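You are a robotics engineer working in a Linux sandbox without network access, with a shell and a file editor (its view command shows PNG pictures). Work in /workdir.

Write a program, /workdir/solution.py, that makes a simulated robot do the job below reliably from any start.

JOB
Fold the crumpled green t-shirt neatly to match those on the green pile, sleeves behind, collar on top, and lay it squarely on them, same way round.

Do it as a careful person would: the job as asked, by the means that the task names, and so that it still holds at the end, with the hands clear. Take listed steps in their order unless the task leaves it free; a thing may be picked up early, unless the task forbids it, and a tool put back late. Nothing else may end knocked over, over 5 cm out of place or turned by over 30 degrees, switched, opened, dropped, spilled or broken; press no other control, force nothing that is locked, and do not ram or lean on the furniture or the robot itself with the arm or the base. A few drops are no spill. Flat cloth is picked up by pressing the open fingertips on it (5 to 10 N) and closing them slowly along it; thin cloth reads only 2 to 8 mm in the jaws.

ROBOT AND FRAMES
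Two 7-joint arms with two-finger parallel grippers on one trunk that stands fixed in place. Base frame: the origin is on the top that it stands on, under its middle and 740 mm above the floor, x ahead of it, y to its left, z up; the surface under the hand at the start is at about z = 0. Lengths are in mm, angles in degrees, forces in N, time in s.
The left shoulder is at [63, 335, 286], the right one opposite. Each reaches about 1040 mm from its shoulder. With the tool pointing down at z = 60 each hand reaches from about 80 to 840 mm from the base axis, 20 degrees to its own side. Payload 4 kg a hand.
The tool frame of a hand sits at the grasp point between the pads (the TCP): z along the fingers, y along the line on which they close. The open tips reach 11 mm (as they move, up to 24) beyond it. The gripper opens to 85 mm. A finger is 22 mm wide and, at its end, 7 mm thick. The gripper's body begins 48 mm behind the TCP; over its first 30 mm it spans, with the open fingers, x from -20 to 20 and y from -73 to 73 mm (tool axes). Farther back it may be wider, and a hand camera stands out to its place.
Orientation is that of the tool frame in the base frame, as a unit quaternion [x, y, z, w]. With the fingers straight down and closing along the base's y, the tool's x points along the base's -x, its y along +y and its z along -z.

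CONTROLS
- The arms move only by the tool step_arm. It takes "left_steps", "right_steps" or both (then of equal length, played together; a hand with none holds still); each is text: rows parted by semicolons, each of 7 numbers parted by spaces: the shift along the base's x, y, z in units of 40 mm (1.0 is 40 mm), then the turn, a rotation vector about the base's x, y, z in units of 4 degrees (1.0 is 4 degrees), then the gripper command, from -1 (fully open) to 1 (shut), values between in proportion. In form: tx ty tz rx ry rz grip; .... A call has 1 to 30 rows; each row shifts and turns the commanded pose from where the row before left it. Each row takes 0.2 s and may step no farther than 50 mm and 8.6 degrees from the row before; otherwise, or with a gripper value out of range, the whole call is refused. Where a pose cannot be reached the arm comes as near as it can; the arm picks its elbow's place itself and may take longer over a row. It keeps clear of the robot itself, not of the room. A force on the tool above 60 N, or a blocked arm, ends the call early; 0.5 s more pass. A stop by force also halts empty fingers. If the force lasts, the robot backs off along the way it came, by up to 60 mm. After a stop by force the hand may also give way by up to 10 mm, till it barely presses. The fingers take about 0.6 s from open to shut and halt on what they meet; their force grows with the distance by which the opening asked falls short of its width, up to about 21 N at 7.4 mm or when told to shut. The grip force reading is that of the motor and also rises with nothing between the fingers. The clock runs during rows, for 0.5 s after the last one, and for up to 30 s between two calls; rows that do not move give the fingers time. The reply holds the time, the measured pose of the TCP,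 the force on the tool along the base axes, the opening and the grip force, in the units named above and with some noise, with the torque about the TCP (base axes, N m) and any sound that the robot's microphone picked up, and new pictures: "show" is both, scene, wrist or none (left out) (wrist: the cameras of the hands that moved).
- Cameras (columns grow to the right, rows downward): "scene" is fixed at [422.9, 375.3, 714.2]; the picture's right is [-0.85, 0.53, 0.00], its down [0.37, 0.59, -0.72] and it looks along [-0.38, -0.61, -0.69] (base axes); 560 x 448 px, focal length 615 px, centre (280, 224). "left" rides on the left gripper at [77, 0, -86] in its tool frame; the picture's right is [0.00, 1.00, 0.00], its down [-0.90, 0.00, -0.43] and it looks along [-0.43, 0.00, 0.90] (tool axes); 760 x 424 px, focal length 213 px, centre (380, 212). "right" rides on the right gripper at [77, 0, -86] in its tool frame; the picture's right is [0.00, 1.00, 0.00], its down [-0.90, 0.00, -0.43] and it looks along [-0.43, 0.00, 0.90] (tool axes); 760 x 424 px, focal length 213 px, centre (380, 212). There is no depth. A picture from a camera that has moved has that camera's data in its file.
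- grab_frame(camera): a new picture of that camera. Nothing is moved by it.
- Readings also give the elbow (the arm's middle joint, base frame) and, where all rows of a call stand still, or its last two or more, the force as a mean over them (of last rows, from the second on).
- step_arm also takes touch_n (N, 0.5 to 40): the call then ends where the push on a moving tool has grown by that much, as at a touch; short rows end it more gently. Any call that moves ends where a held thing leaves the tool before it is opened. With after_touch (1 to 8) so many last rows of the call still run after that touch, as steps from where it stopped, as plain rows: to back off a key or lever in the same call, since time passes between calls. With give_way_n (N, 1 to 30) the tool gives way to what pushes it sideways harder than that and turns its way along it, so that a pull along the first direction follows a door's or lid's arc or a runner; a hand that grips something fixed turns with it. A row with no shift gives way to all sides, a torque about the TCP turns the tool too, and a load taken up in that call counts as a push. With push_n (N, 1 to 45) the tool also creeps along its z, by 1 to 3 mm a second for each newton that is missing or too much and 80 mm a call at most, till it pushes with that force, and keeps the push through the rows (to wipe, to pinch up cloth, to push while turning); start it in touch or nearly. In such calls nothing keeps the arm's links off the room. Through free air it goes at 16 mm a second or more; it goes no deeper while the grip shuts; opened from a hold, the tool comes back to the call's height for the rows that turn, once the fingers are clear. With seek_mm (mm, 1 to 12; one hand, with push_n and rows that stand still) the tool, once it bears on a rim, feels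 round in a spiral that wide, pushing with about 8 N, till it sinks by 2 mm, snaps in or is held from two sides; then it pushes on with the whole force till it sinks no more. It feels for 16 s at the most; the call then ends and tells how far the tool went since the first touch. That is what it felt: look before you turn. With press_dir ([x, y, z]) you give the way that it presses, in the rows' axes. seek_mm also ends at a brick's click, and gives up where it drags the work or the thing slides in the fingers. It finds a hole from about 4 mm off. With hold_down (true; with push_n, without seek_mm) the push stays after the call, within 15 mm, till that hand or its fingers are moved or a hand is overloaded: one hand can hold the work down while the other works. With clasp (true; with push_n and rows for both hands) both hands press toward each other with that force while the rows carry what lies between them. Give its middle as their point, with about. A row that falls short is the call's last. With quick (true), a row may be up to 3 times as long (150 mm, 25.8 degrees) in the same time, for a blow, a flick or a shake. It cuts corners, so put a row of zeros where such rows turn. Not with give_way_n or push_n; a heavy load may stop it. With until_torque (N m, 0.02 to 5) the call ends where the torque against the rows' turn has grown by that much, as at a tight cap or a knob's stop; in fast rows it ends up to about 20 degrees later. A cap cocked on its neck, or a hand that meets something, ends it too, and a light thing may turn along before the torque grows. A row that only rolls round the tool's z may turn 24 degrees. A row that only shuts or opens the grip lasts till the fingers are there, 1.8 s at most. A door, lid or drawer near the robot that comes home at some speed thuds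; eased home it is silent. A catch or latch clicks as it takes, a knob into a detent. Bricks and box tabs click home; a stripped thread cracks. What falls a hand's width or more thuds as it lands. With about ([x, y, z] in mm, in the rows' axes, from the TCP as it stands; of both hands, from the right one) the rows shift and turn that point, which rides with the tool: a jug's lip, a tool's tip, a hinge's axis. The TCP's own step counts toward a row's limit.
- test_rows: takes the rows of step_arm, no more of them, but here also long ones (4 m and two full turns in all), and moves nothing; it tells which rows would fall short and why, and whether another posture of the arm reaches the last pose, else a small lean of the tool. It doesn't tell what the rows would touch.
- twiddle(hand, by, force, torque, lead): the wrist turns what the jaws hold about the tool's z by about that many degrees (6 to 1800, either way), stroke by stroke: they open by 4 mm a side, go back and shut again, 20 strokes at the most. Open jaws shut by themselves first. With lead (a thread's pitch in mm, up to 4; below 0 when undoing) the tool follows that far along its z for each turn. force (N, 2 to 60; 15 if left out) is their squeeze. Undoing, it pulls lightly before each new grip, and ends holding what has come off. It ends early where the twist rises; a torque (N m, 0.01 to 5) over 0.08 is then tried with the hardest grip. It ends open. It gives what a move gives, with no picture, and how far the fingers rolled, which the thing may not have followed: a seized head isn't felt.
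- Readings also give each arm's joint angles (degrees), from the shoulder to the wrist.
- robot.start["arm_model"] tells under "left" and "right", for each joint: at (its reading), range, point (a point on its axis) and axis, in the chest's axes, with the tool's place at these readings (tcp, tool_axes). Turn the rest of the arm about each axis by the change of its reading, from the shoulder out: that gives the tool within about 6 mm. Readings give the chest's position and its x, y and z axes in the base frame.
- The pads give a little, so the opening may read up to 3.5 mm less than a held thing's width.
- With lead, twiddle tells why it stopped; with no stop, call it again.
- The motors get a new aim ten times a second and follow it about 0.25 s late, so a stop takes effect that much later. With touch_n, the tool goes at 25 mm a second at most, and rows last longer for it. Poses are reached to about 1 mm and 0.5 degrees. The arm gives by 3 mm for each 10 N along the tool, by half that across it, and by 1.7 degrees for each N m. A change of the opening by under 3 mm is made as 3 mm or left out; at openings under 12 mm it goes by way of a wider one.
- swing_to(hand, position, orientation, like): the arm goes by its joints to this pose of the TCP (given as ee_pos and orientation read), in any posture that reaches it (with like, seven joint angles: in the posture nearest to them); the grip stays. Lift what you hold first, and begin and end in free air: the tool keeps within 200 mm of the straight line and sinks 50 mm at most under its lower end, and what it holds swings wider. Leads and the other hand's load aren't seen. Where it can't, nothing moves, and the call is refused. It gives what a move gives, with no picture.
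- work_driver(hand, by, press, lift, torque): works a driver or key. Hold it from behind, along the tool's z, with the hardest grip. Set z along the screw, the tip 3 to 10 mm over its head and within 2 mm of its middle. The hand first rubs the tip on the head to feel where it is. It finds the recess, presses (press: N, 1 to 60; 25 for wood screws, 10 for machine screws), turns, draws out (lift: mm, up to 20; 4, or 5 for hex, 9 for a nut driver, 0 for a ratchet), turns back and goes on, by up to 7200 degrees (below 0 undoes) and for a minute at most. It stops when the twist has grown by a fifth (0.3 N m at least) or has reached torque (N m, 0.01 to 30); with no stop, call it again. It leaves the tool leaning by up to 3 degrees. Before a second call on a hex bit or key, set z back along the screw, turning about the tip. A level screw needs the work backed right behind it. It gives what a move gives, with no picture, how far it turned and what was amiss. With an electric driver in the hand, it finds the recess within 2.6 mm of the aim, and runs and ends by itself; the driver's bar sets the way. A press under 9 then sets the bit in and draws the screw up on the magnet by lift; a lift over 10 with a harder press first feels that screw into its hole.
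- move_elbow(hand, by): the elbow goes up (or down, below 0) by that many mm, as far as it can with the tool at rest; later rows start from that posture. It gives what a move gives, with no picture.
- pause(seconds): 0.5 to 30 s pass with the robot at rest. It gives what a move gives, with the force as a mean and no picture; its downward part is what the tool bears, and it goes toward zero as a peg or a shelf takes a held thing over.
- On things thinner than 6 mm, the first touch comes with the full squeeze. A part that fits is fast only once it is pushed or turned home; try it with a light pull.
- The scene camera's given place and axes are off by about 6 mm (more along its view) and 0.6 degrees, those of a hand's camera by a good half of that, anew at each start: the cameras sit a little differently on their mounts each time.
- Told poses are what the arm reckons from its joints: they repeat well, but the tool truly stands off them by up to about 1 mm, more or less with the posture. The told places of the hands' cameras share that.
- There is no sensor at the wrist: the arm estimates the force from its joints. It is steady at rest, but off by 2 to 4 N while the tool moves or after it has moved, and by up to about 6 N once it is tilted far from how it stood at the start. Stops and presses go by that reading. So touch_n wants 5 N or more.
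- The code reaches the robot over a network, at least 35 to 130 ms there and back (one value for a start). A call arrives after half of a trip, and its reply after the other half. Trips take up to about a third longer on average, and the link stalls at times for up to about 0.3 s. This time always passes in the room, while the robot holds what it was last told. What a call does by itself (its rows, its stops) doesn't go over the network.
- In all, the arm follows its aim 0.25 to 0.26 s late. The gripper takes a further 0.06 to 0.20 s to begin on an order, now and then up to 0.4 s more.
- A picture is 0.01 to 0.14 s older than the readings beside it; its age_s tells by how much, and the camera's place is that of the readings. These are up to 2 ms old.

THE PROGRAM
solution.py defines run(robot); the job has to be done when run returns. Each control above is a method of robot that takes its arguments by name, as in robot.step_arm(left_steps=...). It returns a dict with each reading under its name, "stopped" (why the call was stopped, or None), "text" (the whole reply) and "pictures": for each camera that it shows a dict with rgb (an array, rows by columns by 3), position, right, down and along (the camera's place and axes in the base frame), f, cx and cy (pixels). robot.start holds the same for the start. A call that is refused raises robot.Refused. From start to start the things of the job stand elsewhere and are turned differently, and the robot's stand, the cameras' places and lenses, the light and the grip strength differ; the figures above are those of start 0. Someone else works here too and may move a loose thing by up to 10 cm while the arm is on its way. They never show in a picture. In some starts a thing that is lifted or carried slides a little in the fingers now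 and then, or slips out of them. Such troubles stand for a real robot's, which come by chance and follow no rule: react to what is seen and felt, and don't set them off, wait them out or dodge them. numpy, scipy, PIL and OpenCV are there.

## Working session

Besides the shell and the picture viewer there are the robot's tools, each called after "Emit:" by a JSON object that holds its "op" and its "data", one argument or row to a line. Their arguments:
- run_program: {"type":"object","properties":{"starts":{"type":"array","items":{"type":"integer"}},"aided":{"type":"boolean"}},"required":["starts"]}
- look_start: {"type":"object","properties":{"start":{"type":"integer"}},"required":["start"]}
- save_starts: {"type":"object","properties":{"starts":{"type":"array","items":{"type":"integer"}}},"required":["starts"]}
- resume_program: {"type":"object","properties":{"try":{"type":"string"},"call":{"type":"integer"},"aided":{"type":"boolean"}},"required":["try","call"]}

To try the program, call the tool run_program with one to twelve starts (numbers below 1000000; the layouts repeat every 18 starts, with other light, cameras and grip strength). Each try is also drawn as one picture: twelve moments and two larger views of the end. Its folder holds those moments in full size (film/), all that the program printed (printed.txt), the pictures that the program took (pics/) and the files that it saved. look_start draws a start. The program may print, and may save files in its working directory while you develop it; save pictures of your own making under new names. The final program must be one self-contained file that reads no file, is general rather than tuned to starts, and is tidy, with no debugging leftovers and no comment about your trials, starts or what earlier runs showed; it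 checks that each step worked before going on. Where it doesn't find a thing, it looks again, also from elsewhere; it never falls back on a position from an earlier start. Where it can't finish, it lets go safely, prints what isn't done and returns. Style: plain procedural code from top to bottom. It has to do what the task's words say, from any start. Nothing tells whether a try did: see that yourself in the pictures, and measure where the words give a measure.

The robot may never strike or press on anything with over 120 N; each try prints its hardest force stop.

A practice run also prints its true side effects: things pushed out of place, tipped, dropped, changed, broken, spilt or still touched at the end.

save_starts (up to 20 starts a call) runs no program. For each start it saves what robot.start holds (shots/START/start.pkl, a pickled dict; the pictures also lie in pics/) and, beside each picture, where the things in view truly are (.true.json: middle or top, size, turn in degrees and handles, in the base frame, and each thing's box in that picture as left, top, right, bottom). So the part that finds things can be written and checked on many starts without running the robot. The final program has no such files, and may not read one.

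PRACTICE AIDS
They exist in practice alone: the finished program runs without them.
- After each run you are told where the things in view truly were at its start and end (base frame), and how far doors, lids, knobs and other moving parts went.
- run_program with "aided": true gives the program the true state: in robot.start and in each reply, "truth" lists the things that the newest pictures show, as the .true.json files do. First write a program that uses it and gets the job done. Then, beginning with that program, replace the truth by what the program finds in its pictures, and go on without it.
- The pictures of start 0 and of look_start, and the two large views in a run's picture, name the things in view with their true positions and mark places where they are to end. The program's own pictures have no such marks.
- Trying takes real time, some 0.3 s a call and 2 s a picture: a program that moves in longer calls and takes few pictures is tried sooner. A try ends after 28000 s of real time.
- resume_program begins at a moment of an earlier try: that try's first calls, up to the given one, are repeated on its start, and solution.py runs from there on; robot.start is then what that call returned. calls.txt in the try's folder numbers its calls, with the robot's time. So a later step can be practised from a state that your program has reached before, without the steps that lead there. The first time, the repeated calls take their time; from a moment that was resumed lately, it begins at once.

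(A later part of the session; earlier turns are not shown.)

```bash
cd /workdir; cat sol/a_motion.py
```

```text
"""Fold the crumpled green t-shirt and lay it on the green pile.

The shirt is hung from its far ends until its sleeves show, spread face down with the collar toward
the robot, folded in at both sides and then in half, lifted by its shoulders and laid face up on the pile.
Lengths are in mm and angles in degrees, in the base frame.
"""
import itertools
import math

import cv2
import numpy as np
from scipy import ndimage as ndi
from scipy.optimize import least_squares, minimize
from scipy.spatial.distance import cdist
from scipy.spatial.transform import Rotation as Rot

HANDS = ("left", "right")
SIDE = {"left": 1, "right": -1}
OTHER = {"left": "right", "right": "left"}
SHOULDER = {h: np.array([61.0, 333.0 * SIDE[h], 286.0]) for h in HANDS}
UPPER_ARM, FOREARM, HAND = 421.0, 314.0, 309.5
TIP = 24.5  # the shut fingertips reach this far beyond the TCP
HOLDING = 0.7  # least opening that shows cloth in the jaws
LOOK_HEIGHT = 400.0
ATTEMPTS = 8

S = {}  # the robot, its last reply, the commanded poses and what has been found


class Trouble(Exception):
    """A step did not work; the shirt has to be looked at anew."""


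# ---------------------------------------------------------------- geometry

def unit(v):
    v = np.asarray(v, float)
    return v / max(np.linalg.norm(v), 1e-9)


def heading(angle):
    return np.array([math.cos(math.radians(angle)), math.sin(math.radians(angle))])


def bearing(v):
    return math.degrees(math.atan2(v[1], v[0]))


def wrap(angle):
    return (angle + 180) % 360 - 180


def placed(pose, points):
    """Points of a frame with the pose (x, y, angle), in the base frame."""
    return np.asarray(pose[:2]) + np.asarray(points, float) @ np.array([heading(pose[2]), heading(pose[2] + 90)])


def local(pose, points):
    """Points of the base frame, in the frame with this pose."""
    return (np.asarray(points, float) - pose[:2]) @ np.array([heading(pose[2]), heading(pose[2] + 90)]).T


# ---------------------------------------------------------------- the arms
# A hand's pose is the place of its shut fingertips, its yaw and its lean. At yaw 0 the fingers close
# along y with the camera toward -x. The lean is a level vector, in degrees, that swings the tips its way.

# Spheres (x, y, z from the fingertips, radius) that cover a hand and its camera.
HAND_SPHERES = np.array([(0, 0, -15, 16), (0, 0, -60, 36), (0, 30, -100, 30), (0, -30, -100, 30), (77, 25, -115, 25),
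                         (77, -25, -115, 25)] + [(0, 0, -back, 44) for back in range(135, 340, 50)], float)


def rotation(vector):
    return cv2.Rodrigues(np.asarray(vector, float))[0]


def rotation_vector(turn):
    axis = np.array([turn[2, 1] - turn[1, 2], turn[0, 2] - turn[2, 0], turn[1, 0] - turn[0, 1]]) / 2
    return unit(axis) * math.atan2(np.linalg.norm(axis), (np.trace(turn) - 1) / 2)


def attitude(yaw, lean):
    """The tool's axes, as columns."""
    return rotation(np.radians([lean[1], -lean[0], 0])) @ rotation([0, 0, math.radians(yaw)]) * (-1, 1, -1)


def pointing(lean):
    angle = math.hypot(*lean)
    share = math.sin(math.radians(angle)) / max(angle, 1e-9)
    return np.array([lean[0] * share, lean[1] * share, -math.cos(math.radians(angle))])


def azimuth(h, p):
    return bearing(np.asarray(p[:2]) - SHOULDER[h][:2])


def elbow_over(h, wrist):
    """The elbow in the plain posture, where it stands highest."""
    x, y, z = wrist - SHOULDER[h]
    d, level = math.hypot(x, y, z), math.hypot(x, y)
    slope = math.asin(z / d) - math.acos(max(-1, min(1, (d * d + FOREARM ** 2 - UPPER_ARM ** 2) / (2 * d * FOREARM))))
    return wrist - FOREARM * np.array([x / level * math.cos(slope), y / level * math.cos(slope), math.sin(slope)])


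def in_reach(h, tip, lean, margin=0.0):
    axis = pointing(lean)
    wrist = tip - (HAND + TIP) * axis
    if not 258 + margin < math.dist(wrist, SHOULDER[h]) < 712 - margin:
        return False
    elbow = elbow_over(h, wrist)
    bend = math.degrees(math.acos((wrist - elbow) @ axis / (FOREARM + 1e-6)))
    tipped_back = (SHOULDER[h] - elbow)[:2] @ heading(azimuth(h, wrist))
    return bend < 105 - margin / 4 and tipped_back < (max(25, lookup(S["walls"], SHOULDER[h][:2]) - 130) if "walls" in S else 25)


def reach_lean(h, tip, wanted):
    """The lean nearest to the wanted one with which the arm reaches the tip; None if there is none."""
    outward = heading(azimuth(h, tip))
    for extra in sorted(range(-50, 91), key=abs):
        if in_reach(h, tip, wanted + extra * outward):
            return wanted + extra * outward
    return None


def tilt_at(h, pose):
    lean = reach_lean(h, pose["tip"], pose["lean"])
    return pose["lean"] if lean is None else lean


def level_lean(h, xy, yaw, wanted=0.0):
    """Like reach_lean at the table, but only about the closing line, which keeps both fingertips down."""
    for angle in sorted(range(-55, 56), key=lambda a: abs(a - wanted)):
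        if all(in_reach(h, np.array([*xy, z]), angle * heading(yaw), 6) for z in (0, 50)):
            return angle * heading(yaw)
    return None


def spheres(h, tip, axes, wrist, elbow):
    """Spheres (x, y, z, radius) that cover an arm."""
    joints = np.array([wrist, elbow, SHOULDER[h], SHOULDER[h] * (1, 1, 0)])
    links = (joints[:3, None] + np.diff(joints, axis=0)[:, None] * np.linspace(0.15, 1, 6)[:, None]).reshape(-1, 3)
    return np.c_[np.vstack([tip + HAND_SPHERES[:, :3] @ axes.T, links]), np.r_[HAND_SPHERES[:, 3], np.full(len(links), 47)]]


def off_walls(arm):
    """How far an arm stays from the walls and from whatever may be mounted on them."""
    return (lookup(S["walls"], arm[:, :2]) - arm[:, 3] - 18 * (arm[:, 2] > 150)).min() if "walls" in S else 100.0


def off_trunk(arm):
    """How far an arm stays from the post between the arms, and its hand from its own base."""
    return min((np.hypot(arm[:, 0], arm[:, 1]) - arm[:, 3]).min() - 30, cdist(arm[:8, :3], arm[-6:, :3]).min() - 85)


def apart(left, right):
    return (cdist(left[:, :3], right[:, :3]) - left[:, None, 3] - right[:, 3]).min()


def plain_arm(h, pose):
    """The spheres of an arm that holds this pose in the plain posture, and its own leeway there."""
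    lean = reach_lean(h, pose["tip"], pose["lean"])
    if lean is None:
        return None, -100.0
    axes = attitude(pose["yaw"], lean)
    wrist = pose["tip"] - (HAND + TIP) * axes[:, 2]
    arm = spheres(h, pose["tip"], axes, wrist, elbow_over(h, wrist))
    twist = abs(pose["yaw"] - azimuth(h, pose["tip"]) - 180)
    return arm, min(off_walls(arm), off_trunk(arm), 2 * (170 - twist))


def leeway(poses):
    """How far the arms in these poses stay from each other, the walls, the trunk and the wrists' stops."""
    (left, own_left), (right, own_right) = (plain_arm(h, poses[h]) for h in HANDS)
    return -100.0 if left is None or right is None else min(own_left, own_right, apart(left, right))


def leeway_along(poses, stations):
    """The least leeway of the arms as they go from these poses through these stations."""
    least = leeway(poses)
    for station in stations:
        poses = {h: arrived(poses[h], station[h]) if h in station else poses[h] for h in HANDS}
        least = min(least, leeway(poses))
        if least < -20:
            break
    return least


def linkage(h, joints):
    """At these joint angles: a point on each joint's axis, those axes, the TCP and the tool's axes."""
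    model = S["model"][h]
    turn, shift, points, axes = np.eye(3), S["chest"], [], []
    for axis, point, angle in zip(model["axis"], model["point"], np.radians(joints - model["at"])):
        points.append(turn @ point + shift)
        axes.append(turn @ axis)
        turn = turn @ rotation(axis * angle)
        shift = points[-1] - turn @ point
    return np.array(points), np.array(axes), turn @ model["tcp"] + shift, turn @ model["tool_axes"].T


def postures(h, rows):
    """The arm's spheres after each of these rows: it follows them with the least turn of its joints."""
    joints = np.array(S["reply"][h + "_joint angles"])
    points, axes, tcp, tool = linkage(h, joints)
    goal, wanted, arms = tcp, tool, []
    for row in rows:
        count = 1 + int(max(np.linalg.norm(row[:3]), np.linalg.norm(row[3:6]) / 2) * 1.5)
        for _ in range(count):
            goal, wanted = goal + 40 * row[:3] / count, rotation(np.radians(4 * row[3:6] / count)) @ wanted
            jacobian = np.c_[np.cross(axes, tcp - points) / 300, axes].T
            miss = np.r_[(goal - tcp) / 300, rotation_vector(wanted @ tool.T)]
            step = np.degrees(jacobian.T @ np.linalg.solve(jacobian @ jacobian.T + 1e-4 * np.eye(6), miss))
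            joints = np.clip(joints + step, *S["model"][h]["range"].T)
            points, axes, tcp, tool = linkage(h, joints)
        arms.append(spheres(h, tcp + TIP * tool[:, 2], tool, points[5], points[3]))
    S["predicted"] = dict(S.get("predicted", {}), **{h: joints})
    return arms


def clears_walls(rows):
    """Whether the arms, elbows and all, keep off the walls through these rows, or at least come no nearer."""
    for h, part in rows.items():
        room = [off_walls(arm) for arm in postures(h, [np.zeros(7), *part])]
        if min(room) < min(3, room[0] - 3):
            note("   WALL", h, round(room[0]), round(min(room)), int(np.argmin(room)), len(room))
            return False
    return True


def gap(h):
    return S["reply"][h + "_finger_gap"]


def measured(h):
    reply = S["reply"]
    axes = Rot.from_quat(reply[h + "_orientation"]).as_matrix()
    lean = unit(axes[:2, 2]) * math.degrees(math.acos(np.clip(-axes[2, 2], -1, 1)))
    tip = np.array(reply[h + "_ee_pos"]) + TIP * axes[:, 2]
    yaw = bearing((attitude(0, lean).T @ axes[:, 0]) * [1, -1, 1])
    joints = reply[h + "_joint angles"]
    guess = azimuth(h, tip) + 180 - SIDE[h] * joints[6]
    return {"tip": tip, "yaw": guess + wrap(yaw - guess), "lean": lean, "tilt": lean}


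def to(xy=None, z=None, yaw=None, lean=None, gap=None, speed=45.0, rows=1):
    """A waypoint; what is left out stays as it is. The speed is in mm a row."""
    return {"xy": xy, "z": z, "yaw": yaw, "lean": lean, "gap": gap, "speed": speed, "rows": rows}


def arrived(pose, point):
    xy = pose["tip"][:2] if point["xy"] is None else point["xy"]
    z = pose["tip"][2] if point["z"] is None else point["z"]
    goal = {key: pose[key] if point[key] is None else point[key] for key in ("yaw", "lean", "gap")}
    return dict(goal, tip=np.array([*xy, z], float), lean=np.array(goal["lean"], float))


def leg(h, start, goal, count):
    """The rows that take a hand from one pose to the next, and the pose reached."""
    rows, last = [], start
    off = start["tilt"] - tilt_at(h, start)
    for t in np.arange(1, count + 1) / count:
        pose = {key: start[key] + (goal[key] - start[key]) * t for key in ("tip", "yaw", "lean", "gap")}
        pose["tilt"] = tilt_at(h, pose) + off * (1 - t)
        shift = pose["tip"] - last["tip"] - TIP * (pointing(pose["tilt"]) - pointing(last["tilt"]))
        turn = rotation_vector(attitude(pose["yaw"], pose["tilt"]) @ attitude(last["yaw"], last["tilt"]).T)
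        rows.append(np.array([*(shift / 40), *(np.degrees(turn) / 4), np.clip(1 - pose["gap"] / 42.5, -1, 1)]))
        last = pose
    return rows, last


def rows_for(stations):
    """The rows that take the hands through these stations in step, and the poses at their end."""
    poses = {h: S["pose"][h] for h in HANDS if any(h in station for station in stations)}
    rows = {h: [] for h in poses}
    for station in stations:
        goals = {h: arrived(poses[h], station.get(h, to())) for h in poses}
        count = max(max(point["rows"], math.ceil(np.linalg.norm(goals[h]["tip"] - poses[h]["tip"]) / point["speed"]))
                    for h, point in station.items())
        for _ in range(8):
            legs = {h: leg(h, poses[h], goals[h], count) for h in poses}
            worst = max(max(np.linalg.norm(r[:3]) / 1.24, np.linalg.norm(r[3:6]) / 2.12) for part, _ in legs.values() for r in part)
            if worst <= 1:
                break
            count = math.ceil(count * min(worst, 2))
        for h in poses:
            rows[h] += legs[h][0]
            poses[h] = legs[h][1]
    return rows, poses


def as_steps(rows):
    return {h + "_steps": "; ".join(" ".join(f"{x:.5f}" for x in row) for row in part) for h, part in rows.items()}


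def play(stations, show=None, **options):
    """Moves the hands through these stations, each a waypoint by hand; tells whether they got to the end."""
    rows, poses = rows_for(stations)
    if not clears_walls(rows):
        for h in rows:
            if S["pose"][h]["tip"][2] > 150 and S["pose"][h]["gap"] > 0:
                untwist(h)
        rows, poses = rows_for(stations)
        if not clears_walls(rows):
            raise Trouble("an arm would have come too near a wall")
    total = max(len(part) for part in rows.values())
    for first in range(0, total, 30):
        if show and first + 30 >= total:
            options["show"] = show
        S["reply"] = S["robot"].step_arm(**as_steps({h: part[first:first + 30] for h, part in rows.items()}), **options)
        log("call")
        if S["reply"]["stopped"] or "out of reach" in S["reply"]["text"]:
            if "touch_n" not in options: note("SHORT", {h: np.round(poses[h]["tip"]) for h in poses}, extra())
            for h in poses:
                S["pose"][h] = dict(measured(h), gap=S["pose"][h]["gap"])
            return False
    for h in poses:
        off = np.linalg.norm(linkage(h, S["predicted"][h])[0][3] - linkage(h, np.array(S["reply"][h + "_joint angles"]))[0][3])
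        if off > 25: note("ELBOW OFF", h, round(off), S["predicted"][h], S["reply"][h + "_joint angles"])
    S["pose"].update(poses)
    return True


def move(stations, show=None):
    if not play(stations, show):
        raise Trouble(S["reply"]["stopped"] or "a pose was out of reach")


def untwist(h):
    """Swings an arm whose joints have drifted back into its plain posture; the hand must be in free air."""
    reply, pose = S["reply"], S["pose"][h]
    joints = reply[h + "_joint angles"]
    if abs(joints[2]) > 20 or abs(joints[4]) > 20 or joints[5] < 0:
        toward = azimuth(h, pose["tip"])
        plain = [-SIDE[h] * toward, 15, 0, joints[3], 0, abs(joints[5]), SIDE[h] * wrap(toward + 180 - pose["yaw"])]
        try:
            S["reply"] = S["robot"].swing_to(hand=h, position=reply[h + "_ee_pos"], orientation=reply[h + "_orientation"], like=plain)
        except S["robot"].Refused as e:
            note("REFUSED", e)
            return
        log("swing")
        S["pose"][h] = dict(measured(h), gap=pose["gap"])


def passable(stations):
    """Whether the arms can follow these stations from where they are, by their model and by the robot's own test."""
    if not clears_walls(rows_for(stations)[0]):
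        return False
    rows = {}
    for h in HANDS:
        rows[h], pose = [], S["pose"][h]
        for station in stations[:30]:
            part, pose = leg(h, pose, arrived(pose, station.get(h, to())), max(1, 30 // len(stations)))
            rows[h] += part
    try:
        text = S["robot"].test_rows(**as_steps(rows))["text"]
    except S["robot"].Refused as e:
        note("REFUSED", e)
        return True
    if "fall short" in text: note("   test_rows", len(stations), text[:160].replace("\n", " "))
    return "fall short" not in text


def swing(start, goal):
    """Stations between two poses of both hands, which wheel round each other instead of passing close."""
    ends = []
    for poses in (start, goal):
        left, right = poses["left"]["tip"][:2], poses["right"]["tip"][:2]
        ends.append(np.array([*((left + right) / 2), np.linalg.norm(left - right) / 2, 90 + wrap(bearing(left - right) - 90)]))
    count = 3 + int(abs(ends[1][3] - ends[0][3]) // 25)
    stations = []
    for t in np.arange(1, count + 1) / count:
        x, y, half, angle = ends[0] + (ends[1] - ends[0]) * t
        mix = {h: {key: start[h][key] + (goal[h][key] - start[h][key]) * t for key in ("tip", "yaw", "lean")} for h in HANDS}
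        stations.append({h: to((x, y) + SIDE[h] * half * heading(angle), mix[h]["tip"][2], mix[h]["yaw"], mix[h]["lean"]) for h in HANDS})
    return stations


def way_to(goal, straight=True):
    """Stations through the air to these poses, by way of each hand's own side if the straight way is tight."""
    def ways():
        if straight:
            yield swing(S["pose"], goal)
        for y in (150, 260):
            via = {h: arrived(S["pose"][h], to((400, S["middle"] + y * SIDE[h]), 260, 180, (0, 0))) for h in HANDS}
            for half in (via, dict(S["pose"], left=via["left"]), dict(S["pose"], right=via["right"])):
                yield swing(S["pose"], half) + (swing(half, via) if half is not via else []) + swing(via, goal)

    wanted, tried = min(25, leeway(S["pose"]) - 3, leeway(goal) - 3), []
    for way in ways():
        tried.append((leeway_along(S["pose"], way) - 500 * (not clears_walls(rows_for(way)[0])), way))
        if tried[-1][0] >= wanted:
            break
    return max(tried, key=lambda item: item[0])[1]


def travel(poses, show=None):
    """Takes both hands through the air to these poses."""
    for attempt in range(3):
        stations = way_to(poses, attempt == 0)
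        for h in HANDS:
            stations[-1][h]["gap"] = poses[h]["gap"]
        if play(stations, show):
            return
        if S["reply"]["stopped"]:
            break
    raise Trouble("the arms could not get where they had to")


def upright(xy, z, yaw=180.0):
    """The pose of an open hand that points straight down."""
    return {"tip": np.array([*xy, z], float), "yaw": yaw, "lean": np.zeros(2), "gap": 85.0}


def aside(poses, stations=()):
    """Adds a pose for the idle hand, if there is one, that keeps it out of the other's way."""
    if len(poses) == 2:
        return poses
    h = OTHER[next(iter(poses))]
    options = []
    for angle, radius in itertools.product(range(0, 91, 15), (280, 380)):
        idle = upright(SHOULDER[h][:2] + radius * heading(SIDE[h] * angle), 300, 180.0 + SIDE[h] * angle)
        both = dict(poses, **{h: idle})
        options.append((min(leeway_along(both, stations), 60) - 0.03 * np.linalg.norm(idle["tip"] - S["pose"][h]["tip"]), both))
    return max(options, key=lambda option: option[0])[1]
```

```bash
cd /workdir; cat sol/b_vision.py; cat dev/xv2.sh; ls dev; cat solution.py | tail -80
```

```text
# ---------------------------------------------------------------- pictures

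CELL = 2.0
XS, YS = np.arange(20, 860, CELL), np.arange(-940, 760, CELL)
GRID = np.dstack(np.meshgrid(XS, YS, indexing="ij"))
GREEN = 0.17  # how much greener than the table the cloth is at its edge (log of the colour ratio)
OWN_FINGERS = np.array([(60, 424), (160, 300), (230, 285), (282, 238), (314, 238), (314, 345), (446, 345), (446, 238),
                        (478, 238), (530, 285), (600, 300), (700, 424)])


def lookup(chart, points):
    """The values of a map of the table at these points."""
    cells = np.rint((np.asarray(points) - GRID[0, 0]) / CELL).astype(int)
    return chart[cells[..., 0].clip(0, len(XS) - 1), cells[..., 1].clip(0, len(YS) - 1)]


def depth_in(mask):
    """The distance to the edge of a mask: above zero within it, below zero outside."""
    return CELL * (ndi.distance_transform_edt(mask) - ndi.distance_transform_edt(~mask)) + np.where(mask, -0.5, 0.5) * CELL


def sample(picture, points, z, blur=0.6):
    """The log colours that a picture shows at these points of a level plane, and where it shows them at all."""
    rays = np.dstack([points, np.full(points.shape[:2], z)]) - np.asarray(picture["position"])
    along = np.maximum(rays @ np.asarray(picture["along"]), 1e-3)
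    u = (picture["cx"] - 0.5 + picture["f"] * (rays @ np.asarray(picture["right"])) / along).astype(np.float32)
    v = (picture["cy"] - 0.5 + picture["f"] * (rays @ np.asarray(picture["down"])) / along).astype(np.float32)
    colours = np.log(cv2.GaussianBlur(picture["rgb"].astype(np.float32), (0, 0), blur) + 4)
    clear = np.ones(colours.shape[:2], np.uint8)
    cv2.fillPoly(clear, [OWN_FINGERS], 0)
    return cv2.remap(colours, u, v, cv2.INTER_LINEAR), cv2.remap(clear, u, v, cv2.INTER_NEAREST) > 0


def hue(colours):
    """Red and blue against green."""
    return colours[..., ::2] - colours[..., 1:2]


def greenness(h, colours):
    return -(hue(colours) - S["table hue"][h]).max(axis=-1)


def camera_axes(picture):
    return np.array([picture["right"], picture["down"], picture["along"]], float)


def remounted(views, errors):
    """The views with each hand's camera moved by its error: a shift and a turn, in the camera's axes."""
    moved = []
    for h, picture in views:
        axes = camera_axes(picture)
        right, down, along = rotation(-np.radians(errors[h][3:])) @ axes
        moved.append((h, dict(picture, position=picture["position"] + errors[h][:3] @ axes, right=right, down=down, along=along)))
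    return moved


def pictures(hands=HANDS):
    return remounted([(h, S["reply"]["pictures"][h]) for h in hands], S["mount errors"])


def landmarks(picture):
    """Small marks on the things below a camera: their places, the rays to them in its axes, and their looks."""
    colours, shown = sample(picture, GRID, 30, 0.5)
    grey = colours.mean(axis=2)
    grey = np.clip(128 + 100 * (grey - cv2.GaussianBlur(grey, (0, 0), 20)), 0, 255).astype(np.uint8)
    near = np.linalg.norm(GRID - picture["position"][:2], axis=2) < 1.5 * picture["position"][2]
    sift = cv2.SIFT_create(contrastThreshold=0.02)
    keys = sift.detect(grey, (ndi.binary_erosion(shown, iterations=8) & near).astype(np.uint8))
    keys = {key.pt: cv2.KeyPoint(*key.pt, key.size, 0, key.response, key.octave) for key in keys if key.size < 10}
    keys, looks = sift.compute(grey, list(keys.values()))
    places = GRID[0, 0] + CELL * (np.array([key.pt for key in keys]).reshape(-1, 2)[:, ::-1] - 0.25)
    return places, (np.c_[places, np.full(len(places), 30)] - picture["position"]) @ camera_axes(picture).T, looks


def mount_errors(views):
    """How each camera is off its told place: so that the rays from any two views to the same mark meet."""
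    marks, pairs = [landmarks(picture) for _, picture in views], []
    for a, b in itertools.combinations([k for k, mark in enumerate(marks) if len(mark[0]) > 1], 2):
        unlike = cdist(marks[a][2], marks[b][2]) + 1000 * (cdist(marks[a][0], marks[b][0]) > 70)
        match, (best, second) = unlike.argmin(axis=1), np.sort(unlike, axis=1)[:, :2].T
        sure = (unlike.argmin(axis=0)[match] == np.arange(len(match))) & (best < np.minimum(0.7 * second, 250))
        pairs.append((a, b, marks[a][1][sure], marks[b][1][match[sure]]))

    def misfit(x, tolerance):
        cameras = [picture for _, picture in remounted(views, dict(zip(HANDS, x.reshape(2, 6))))]
        parts = [x / np.tile([4, 4, 7, 0.4, 0.4, 0.4], 2)]
        for a, b, rays_a, rays_b in pairs:
            across = np.cross(rays_a @ camera_axes(cameras[a]), rays_b @ camera_axes(cameras[b]))
            miss = across @ (cameras[a]["position"] - cameras[b]["position"]) / np.linalg.norm(across, axis=1)
            parts.append(np.sign(miss) * np.sqrt(np.log1p((miss / tolerance) ** 2)))
        return np.concatenate(parts)

    errors = np.zeros(12)
    for tolerance in (8, 2.5, 1):
        errors = least_squares(misfit, errors, args=(tolerance,)).x
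    note("mount errors", sum(len(pair[2]) for pair in pairs), errors)
    return dict(zip(HANDS, errors.reshape(2, 6)))


def table_hue(picture):
    """The commonest hue below a camera; it stands for the table in that camera's colour cast."""
    colours, seen = sample(picture, GRID, 0, 2.0)
    near = seen & (np.linalg.norm(GRID - picture["position"][:2], axis=2) < 300)
    hues = hue(colours)[near]
    hues = hues[hues.max(axis=1) > -0.22]
    counts, reds, blues = np.histogram2d(*hues.T, bins=100, range=[[-0.5, 0.5]] * 2)
    i, j = np.unravel_index(ndi.gaussian_filter(counts, 1.5).argmax(), counts.shape)
    return np.array([reds[i], blues[j]]) + 0.005


def green_map(views, z):
    """Where all the views that reach show green at that height, and where any view reaches."""
    votes, seen = np.ones(GRID.shape[:2], bool), np.zeros(GRID.shape[:2], bool)
    for h, picture in views:
        colours, shown = sample(picture, GRID, z)
        votes &= ndi.binary_closing(shown & (greenness(h, colours) > GREEN), iterations=6) | ~shown
        seen |= shown
    return votes & seen, seen


def patches(mask, least=4000):
    """The connected parts of a mask with their holes filled, largest first."""
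    labels, count = ndi.label(ndi.binary_opening(mask, iterations=2))
    areas = ndi.sum(np.ones(mask.shape), labels, range(1, count + 1)) * CELL ** 2
    return [ndi.binary_fill_holes(labels == k + 1) for k in np.argsort(-areas) if areas[k] > least]


def print_on(views, mask, z):
    """The points of a patch of cloth that show the white print."""
    inner = ndi.binary_erosion(mask, iterations=3)
    best = np.zeros((0, 2))
    for h, picture in views:
        colours, shown = sample(picture, GRID, z)
        if (inner & shown).any():
            red = colours[..., 0] - np.median(colours[..., 0][inner & shown])
            tint = hue(colours) - S["table hue"][h]
            white = inner & shown & (red > 0.45) & (greenness(h, colours) < GREEN) & (tint[..., 0] > tint[..., 1] + 0.03)
            if white.sum() > len(best):
                best = GRID[white]
    return best


def drawn(polygon):
    mask = np.zeros(GRID.shape[:2], np.uint8)
    cv2.fillPoly(mask, [np.rint((np.asarray(polygon) - GRID[0, 0])[:, ::-1] / CELL * 16).astype(np.int32)], 1, shift=4)
    return mask > 0


def hull(points):
    return drawn(cv2.convexHull(points.astype(np.float32))[:, 0])


def edge_along(mask, start, direction, limit=260):
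    """The first point outside a mask on the way from a point within it."""
    way = np.asarray(start) + np.arange(0, limit, 0.5)[:, None] * direction
    return way[np.argmin(lookup(mask, way))]


def box_of(mask):
    """The pose of the rectangle round a patch, along the patch's mirror line, and its two sizes."""
    points = GRID[mask]
    centre, rough = points.mean(axis=0), cv2.minAreaRect(points.astype(np.float32))[2]
    angles = [rough + quarter + turn for quarter in (0, 90) for turn in np.arange(-8, 8.1, 0.5)]
    angle = max(angles, key=lambda a: lookup(mask, placed((*centre, a), local((*centre, a), points) * (1, -1))).mean())
    flat = local((*centre, angle), points)
    low, high = flat.min(axis=0) - CELL / 2, flat.max(axis=0) + CELL / 2
    return np.array([*placed((*centre, angle), (low + high) / 2), angle]), high - low


# ---------------------------------------------------------------- the table and the pile

def bare_and_taken(views):
    """Where these views show the bare table, and where they show a thing that is not green."""
    bare, taken, cloth = (np.zeros(GRID.shape[:2]) for _ in range(3))
    for h, picture in views:
        colours, shown = sample(picture, GRID, 0, 1.5)
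        tint = hue(colours) - S["table hue"][h]
        plain = shown & (abs(tint).max(axis=2) < 0.085) & (tint[..., 0] - tint[..., 1] < 0.065)
        green = shown & (greenness(h, colours) > 0.06) & ndi.binary_dilation(greenness(h, colours) > GREEN, iterations=5)
        weight = 1 / np.linalg.norm(np.dstack([GRID, np.zeros(bare.shape)]) - picture["position"], axis=2) ** 6
        bare += weight * plain
        cloth += weight * green
        taken += weight * (shown & ~plain & ~green)
    taken = ndi.binary_opening(taken > bare + cloth, iterations=3)
    return (bare > 0) & ~taken, taken


def map_table(views):
    """Maps the walls, the things on the table, and how well each hand reaches down to it and high over it."""
    bare, S["things"] = bare_and_taken(views)
    table = GRID[patches(ndi.binary_closing(bare, iterations=2))[0]]
    rim = np.vstack([table, table * (0, 1) - (100, 0), table * (1, 0) + (0, YS[-1] + 100)])
    S["walls"] = depth_in(hull(rim))
    S["low"], S["high"] = {}, {}
    for h in HANDS:
        own, other, trunk = (np.linalg.norm(GRID - at, axis=2) for at in (SHOULDER[h][:2], SHOULDER[OTHER[h]][:2], (0, 0)))
        S["low"][h] = np.minimum.reduce([own - 165, 710 - own, other - 150, trunk - 125, S["walls"] - 55, GRID[..., 0] - 140])
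        S["high"][h] = np.minimum.reduce([own - 150, 800 - own, other - 170, trunk - 140, S["walls"] - 60, GRID[..., 0] - 115])


def map_room(shirt, other_cloth):
    """Maps how far it is from each place to the nearest thing but the shirt."""
    taken = (S["things"] & ~ndi.binary_dilation(shirt, iterations=6)) | (S["walls"] < 0)
    for patch in other_cloth:
        taken |= hull(GRID[patch])
    for centre in (SHOULDER["left"][:2], SHOULDER["right"][:2], (0, 0)):
        taken |= np.linalg.norm(GRID - centre, axis=2) < 50
    S["room"] = depth_in(~taken)


def shortfall(places, angle, needs):
    """How far short these places fall, at this angle, of the needs: (map, points, value wanted, weight) each."""
    cost = 0
    for chart, points, wanted, weight in needs:
        values = lookup(chart, places[:, None] + placed((0, 0, angle), points))
        cost = cost + weight * (np.maximum(0, wanted - values) ** 2).mean(axis=1)
    return np.sqrt(cost)


def best_spot(angle, needs):
    """The least shortfall at this angle, and the pose that has it."""
    places = GRID[::4, ::4][S["room"][::4, ::4] > 0]
    cost = shortfall(places, angle, needs)
    return cost.min(), np.array([*places[cost.argmin()], angle])


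def pile_in(views, z):
    """The pile as these views show it at that height: the squarest green patch that bears the print."""
    green, seen = green_map(views, z)
    found = []
    for patch in patches(green, 15000):
        pose, size = box_of(patch)
        fill = patch.sum() * CELL ** 2 / size.prod()
        white = print_on(views, patch, z)
        if fill > 0.82 and len(white) > 40 and seen[ndi.binary_dilation(patch, iterations=2)].mean() > 0.995:
            quarters = round(wrap(bearing(white.mean(axis=0) - pose[:2]) - pose[2]) / 90)
            pose[2] = wrap(pose[2] + 90 * quarters)
            found.append((fill, {"pose": pose, "size": size[::-1] if quarters % 2 else size, "mask": patch}))
    return max(found, key=lambda item: item[0])[1] if found else None


def behind_pile(views):
    """The part of the table that the pile, with whatever lies on it, may hide from these views."""
    pile = S["pile"]
    corners = placed(pile["pose"], np.array([(1, 1), (1, -1), (-1, -1), (-1, 1)]) * (pile["size"] / 2 + 25))
    eyes = [np.asarray(picture["position"]) for _, picture in views]
    return hull(np.vstack([corners] + [eye[:2] + (corners - eye[:2]) * eye[2] / (eye[2] - pile["top"] - 55) for eye in eyes]))


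def print_height(views, centre):
    """The height at which two views agree best on the cloth round a point."""
    points = centre + np.dstack(np.meshgrid(*[np.arange(-70, 71, 1.5)] * 2, indexing="ij"))
    scores = {}
    for z in range(10, 150):
        (a, seen_a), (b, seen_b) = (sample(picture, points, z) for _, picture in views)
        both = seen_a & seen_b
        if both.mean() > 0.4:
            scores[z] = np.corrcoef(a[..., 0][both], b[..., 0][both])[0, 1]
    note("print height", max(scores, key=scores.get), max(scores.values()))
    return max(scores, key=scores.get)


def creased(views, pose, z):
    """The share of a folded shirt's chest, apart from its collar and print, that shows as dark creases."""
    u, v = np.meshgrid(np.arange(-100, 101, 1.5), np.arange(-90, 91, 1.5), indexing="ij")
    chest = (abs(u) < 78) & (abs(v) < 68) & (np.hypot(u + 85, v) > 80)
    shares = []
    for h, picture in views:
        colours, shown = sample(picture, placed(pose, np.dstack([u, v])), z, 0.8)
        plain = chest & shown & ~ndi.binary_dilation(greenness(h, colours) < GREEN, iterations=7)
        shares.append((plain & (ndi.grey_closing(colours[..., 1], 9) - colours[..., 1] > 0.2)).sum() / max(plain.sum(), 1))
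    return min(shares)


# ---------------------------------------------------------------- the shirt's outline
# In the shirt's own frame u runs from the collar's tips to the hem and v across.

LENGTH, HALF_WIDTH = 385.0, 147.0
SLEEVE_END = np.array([98.0, 225.0])
HALF_OUTLINE = np.array([(18, 0), (14, 28), (0, 50), (26, 90), (48, 125), SLEEVE_END, (165, 190), (162, HALF_WIDTH), (LENGTH, HALF_WIDTH)])
OUTLINE = np.vstack([HALF_OUTLINE[::-1] * (1, -1), HALF_OUTLINE[1:]])
YOKE = OUTLINE[2:-2]  # from cuff to cuff by way of the collar
SHOULDERS = OUTLINE[3:-3]  # the same without the cuffs
SKIRT = np.array([(235, HALF_WIDTH), (LENGTH, HALF_WIDTH), (LENGTH, -HALF_WIDTH), (235, -HALF_WIDTH)])  # the hem and the sides by it
SKIRTS = [SKIRT * (1, share) for share in (1, 0.93)]  # the sides may be tucked in
YOKE_FOLDED = np.c_[OUTLINE[:, 0].clip(SLEEVE_END[0] - 15), OUTLINE[:, 1]]


def beads(line, step=10.0):
    """Points along a line of the outline, and the directions from them into the cloth."""
    points, inward = [], []
    for a, b in zip(line, line[1:]):
        count = max(1, round(np.linalg.norm(b - a) / step))
        points += [a + (b - a) * (k + 0.5) / count for k in range(count)]
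        inward += [heading(bearing(b - a) - 90)] * count
    return np.array(points), np.array(inward)


def closed(polygon):
    return np.vstack([polygon, polygon[:1]])


def settle(mask, line, pose):
    """Moves a pose till the line lies on the edge of the mask; also gives the share of it that does."""
    depth = depth_in(mask)
    points, inward = beads(line)
    middle = points.mean(axis=0)

    def pose_of(x):
        return np.array([*placed((x[0], x[1], x[2] / 3), -middle), x[2] / 3])

    def depth_at(x, shift):
        cells = (placed(pose_of(x), points + shift * inward) - GRID[0, 0]) / CELL
        return ndi.map_coordinates(depth, cells.T, order=1, mode="nearest")

    def misfit(x):
        return np.log1p((depth_at(x, 0) / 4) ** 2).mean()

    start = np.array([*placed(pose, middle), pose[2] * 3])
    best = minimize(misfit, start, method="Nelder-Mead", options={"initial_simplex": start + 10 * np.eye(4, 3), "xatol": 0.2}).x
    return pose_of(best), np.mean((depth_at(best, 12) > 0) & (depth_at(best, -12) < 0))


def find_line(mask, line):
    """The pose in which a line of the outline fits the edge of the mask best, and how well."""
    signs = cv2.GaussianBlur(mask[::2, ::2].astype(np.float32), (0, 0), 1.5)
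    points, inward = beads(line)
    middle = points.mean(axis=0)
    tries = []
    for angle in range(0, 360, 6):
        kernel = np.zeros((151, 151), np.float32)
        for shift in (12, -12):
            cells = np.rint(placed((0, 0, angle), points - middle + shift * inward) / (2 * CELL)).astype(int) + 75
            np.add.at(kernel, tuple(cells.T), shift)
        score = cv2.filter2D(signs, -1, kernel, borderType=cv2.BORDER_CONSTANT)
        i, j = np.unravel_index(score.argmax(), score.shape)
        tries.append((score[i, j], (*placed((*GRID[2 * i, 2 * j], angle), -middle), angle)))
    return max((settle(mask, line, pose) for _, pose in sorted(tries, reverse=True)[:5]), key=lambda fit: fit[1])


def find_shirt(mask):
    """The shirt's pose, if most of its body shows; else None."""
    fits = [(outline, find_line(mask, closed(outline))[0]) for outline in (OUTLINE, YOKE_FOLDED)]
    note("   find_shirt", [(round(overlap(mask, placed(p, o)), 2), p) for o, p in fits])
    share, pose = max(((overlap(mask, placed(pose, outline)), pose) for outline, pose in fits), key=lambda item: item[0])
    return pose if share > 0.77 else None


def overlap(mask, polygon):
    shape = drawn(polygon)
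    return (mask & shape).sum() / (mask | shape).sum()


def lies_flat(shirt, pose):
    """Whether the shirt has its full outline and length, with its shoulders and collar turned out."""
    flat = local(pose, GRID[shirt])
    length = min(np.ptp(flat[abs(flat[:, 1] - v) < 20, 0]) for v in (-50, 50))
    note("   flat", round(overlap(shirt, placed(pose, OUTLINE)), 3), round(settle(shirt, SHOULDERS, pose)[1], 2), round(length))
    return overlap(shirt, placed(pose, OUTLINE)) > 0.915 and settle(shirt, SHOULDERS, pose)[1] > 0.8 and length > LENGTH - 13


def tip_toward(points, reach):
    """The point of the cloth that reaches farthest by this measure, and the bearing from there into the cloth."""
    tip = points[reach > reach.max() - 3]
    tip = tip[np.linalg.norm(tip - points[reach.argmax()], axis=1) < 15].mean(axis=0)
    inward = bearing(points[np.linalg.norm(points - tip, axis=1) < 40].mean(axis=0) - tip)
    return tip - 2 * heading(inward), inward


def tips_of(shirt):
    """The tips of the cloth: each with the bearing into the cloth, and with how much blunter it is than a square corner."""
    points, rim = GRID[shirt], GRID[shirt & ~ndi.binary_erosion(shirt)]
    near = cdist(rim, points) < 45
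    share = near.sum(axis=1) * CELL ** 2 / (math.pi * 45 ** 2)
    tips = []
    while share.min() < 0.45:
        k = share.argmin()
        inward = bearing(points[near[k]].mean(axis=0) - rim[k])
        tips.append((rim[k] - heading(inward), inward, max(0, share[k] - 0.28)))
        share[np.linalg.norm(rim - rim[k], axis=1) < 60] = 1
    return tips


def corner(shirt, pose, near, outward):
    """The tip of the cloth near a point of the shirt's frame that lies farthest out in a direction of that frame."""
    points = GRID[shirt]
    flat = local(pose, points)
    return tip_toward(points, flat @ unit(outward) - 3 * np.maximum(0, np.linalg.norm(flat - near, axis=1) - 80))
#!/bin/bash
cd /workdir; rm -rf cache/claim; mkdir -p cache/claim; (echo "RUN='$RUN'; WHICH=${WHICH:--1}; VARIANTS=$1"; cat dev/x_v2.py $2) > /tmp/x.py; dev/res.sh $RUN /tmp/x.py
at.py
base.py
cal.py
e1.py
e10.py
e11.py
e12.py
e13.py
e14.py
e15.py
e16.py
e2.py
e3.py
e4.py
e5.py
e6.py
e7.py
e8.py
e9.py
end.py
ends.py
f1.py
f2.py
f3.py
f4.py
f5.py
f6.py
f7.py
f8.py
fake.py
far.py
final.py
final_066.py
g1.py
gaps.py
h1.py
h2.py
hems.py
ik0.py
last.py
lg.sh
mk.sh
raw.py
rep.sh
res.sh
seg.py
show.py
show.sh
side.py
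snaps.py
sol_042
sol_064
sol_069
sol_078
sol_088
sub.py
sum.py
t1.py
t10.py
t11.py
t12.py
t13.py
t14.py
t15.py
t16.py
t17.py
t2.py
t20.py
t21.py
t22.py
t23.py
t24.py
t25.py
t26.py
t27.py
t28.py
t29.py
t3.py
t31.py
t32.py
t33.py
t34.py
t4.py
t5.py
t6.py
t7.py
t8.py
t9.py
viz.py
x_cal.py
x_far.py
x_flip.py
x_grip.py
x_half.py
x_pat.py
x_probe.py
x_smooth.py
x_stack.py
x_v2.py
x_var.py
xf.sh
xg.sh
xp.sh
xs.sh
xv.sh
xv2.sh
def cached(robot, name):
    import pickle, os
    f = "/workdir/cache/%s.pkl" % name
    if os.path.exists(f):
        begin(robot); S.update(pickle.load(open(f, "rb")))
    else:
        resurvey(robot); save_maps(f)
def save_maps(f="maps.pkl"):
    import pickle
    pickle.dump({k: S[k] for k in ("walls", "things", "low", "high", "room", "pile", "spot", "middle", "table hue") if k in S}, open(f, "wb"))
_begin = begin
def begin(robot):
    import pickle
    if "arm_model" not in robot.start:
        robot.start["arm_model"] = pickle.load(open("/workdir/shots/0/start.pkl", "rb"))["arm_model"]
    _begin(robot)
def start_no():
    import os
    return os.getcwd().split("start")[-1]
ATTEMPTS = 8
LIMIT = 3600
job = run
class Late(Exception): pass
_pull_hem = pull_hem
def pull_hem(*a):
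    if not _pull_hem(*a):
        note("DEV pull_hem had no plan"); return False
    return True
_survey = survey
def survey():
    _survey(); save_maps()
_tips_of = tips_of
def tips_of(shirt):
    import pickle
    pickle.dump(np.packbits(shirt), open(f"mask{S.get('snaps', 0) + 1:02d}.pkl", "wb"))
    if time.time() - T0 > LIMIT: raise Late()
    return _tips_of(shirt)
def run(robot):
    try: job(robot)
    except Late: print("DEV: cut off"); return
    if "spot" in S: admire()
_begin2 = begin
def begin(robot):
    import pickle
    _begin2(robot); S.update(pickle.load(open("/workdir/runs/088_start260/maps.pkl", "rb"))); save_maps()
RUN='088_start260'; WHICH=1; VARIANTS=[dict(pause=True,rnip=10),dict(pause=True,rnip=10,wide=7)]
import os
def claim():
    for i in range(100):
        try:
            os.mkdir(f"/workdir/cache/claim/{i}"); return i
        except FileExistsError: pass
ERR = dict(zip(HANDS, np.array([float(x) for x in __import__("re").search(r'mount errors \d+ \[(.*?)\]', open("/workdir/runs/" + RUN + "/log.txt").read()).group(1).split()]).reshape(2, 6)))
V = dict(pause=False, rnip=0, wide=0, lift=0, yaw=0, ryaw=0, back=0)
_car = carry_and_release
def carry_and_release(stations):
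    if not V["pause"]: return _car(stations)
    for a, b in ((0, 4), (4, -11), (-11, -8), (-8, -4)):
        play(stations[a:b])
    play(stations[-4:]); truth()
_holds = holds
def holds(h, *a, **k):
    return [p for p in _holds(h, *a, **k) if h == "left" or abs(np.linalg.norm(p["wanted"]) - V["rnip"]) < 1]
_route = stack_route
def stack_route(*a):
    st = _route(*a)
    for n, s in enumerate(st[4:]):
        if n < 7:
            s["right"]["xy"] = s["right"]["xy"] - (0, V["wide"])
            s["left"]["yaw"] += V["yaw"]; s["right"]["yaw"] += V["ryaw"]
    return st
def run(robot):
    V.update(VARIANTS[claim()]); note("VARIANT", V); print("lies on the pile", V)
    begin(robot); S["mount errors"] = ERR; S["pile height"] = 60.0
    length, half = S["pile"]["size"] * (1, 0.5)
    try:
        shirt, pose = check(np.array([float(x) for x in __import__("re").findall(r"CHECK the folded shirt \[(.*?)\]", open("/workdir/runs/" + RUN + "/log.txt").read())[WHICH].split()]), outline_with((1, -1), half, length + 8), "the folded shirt", 0.85)
        perform(plan_stack(shirt, pose, 68), 4.5); smooth(); inspect()
    except Trouble as e: note("TROUBLE", e)
    admire()
```

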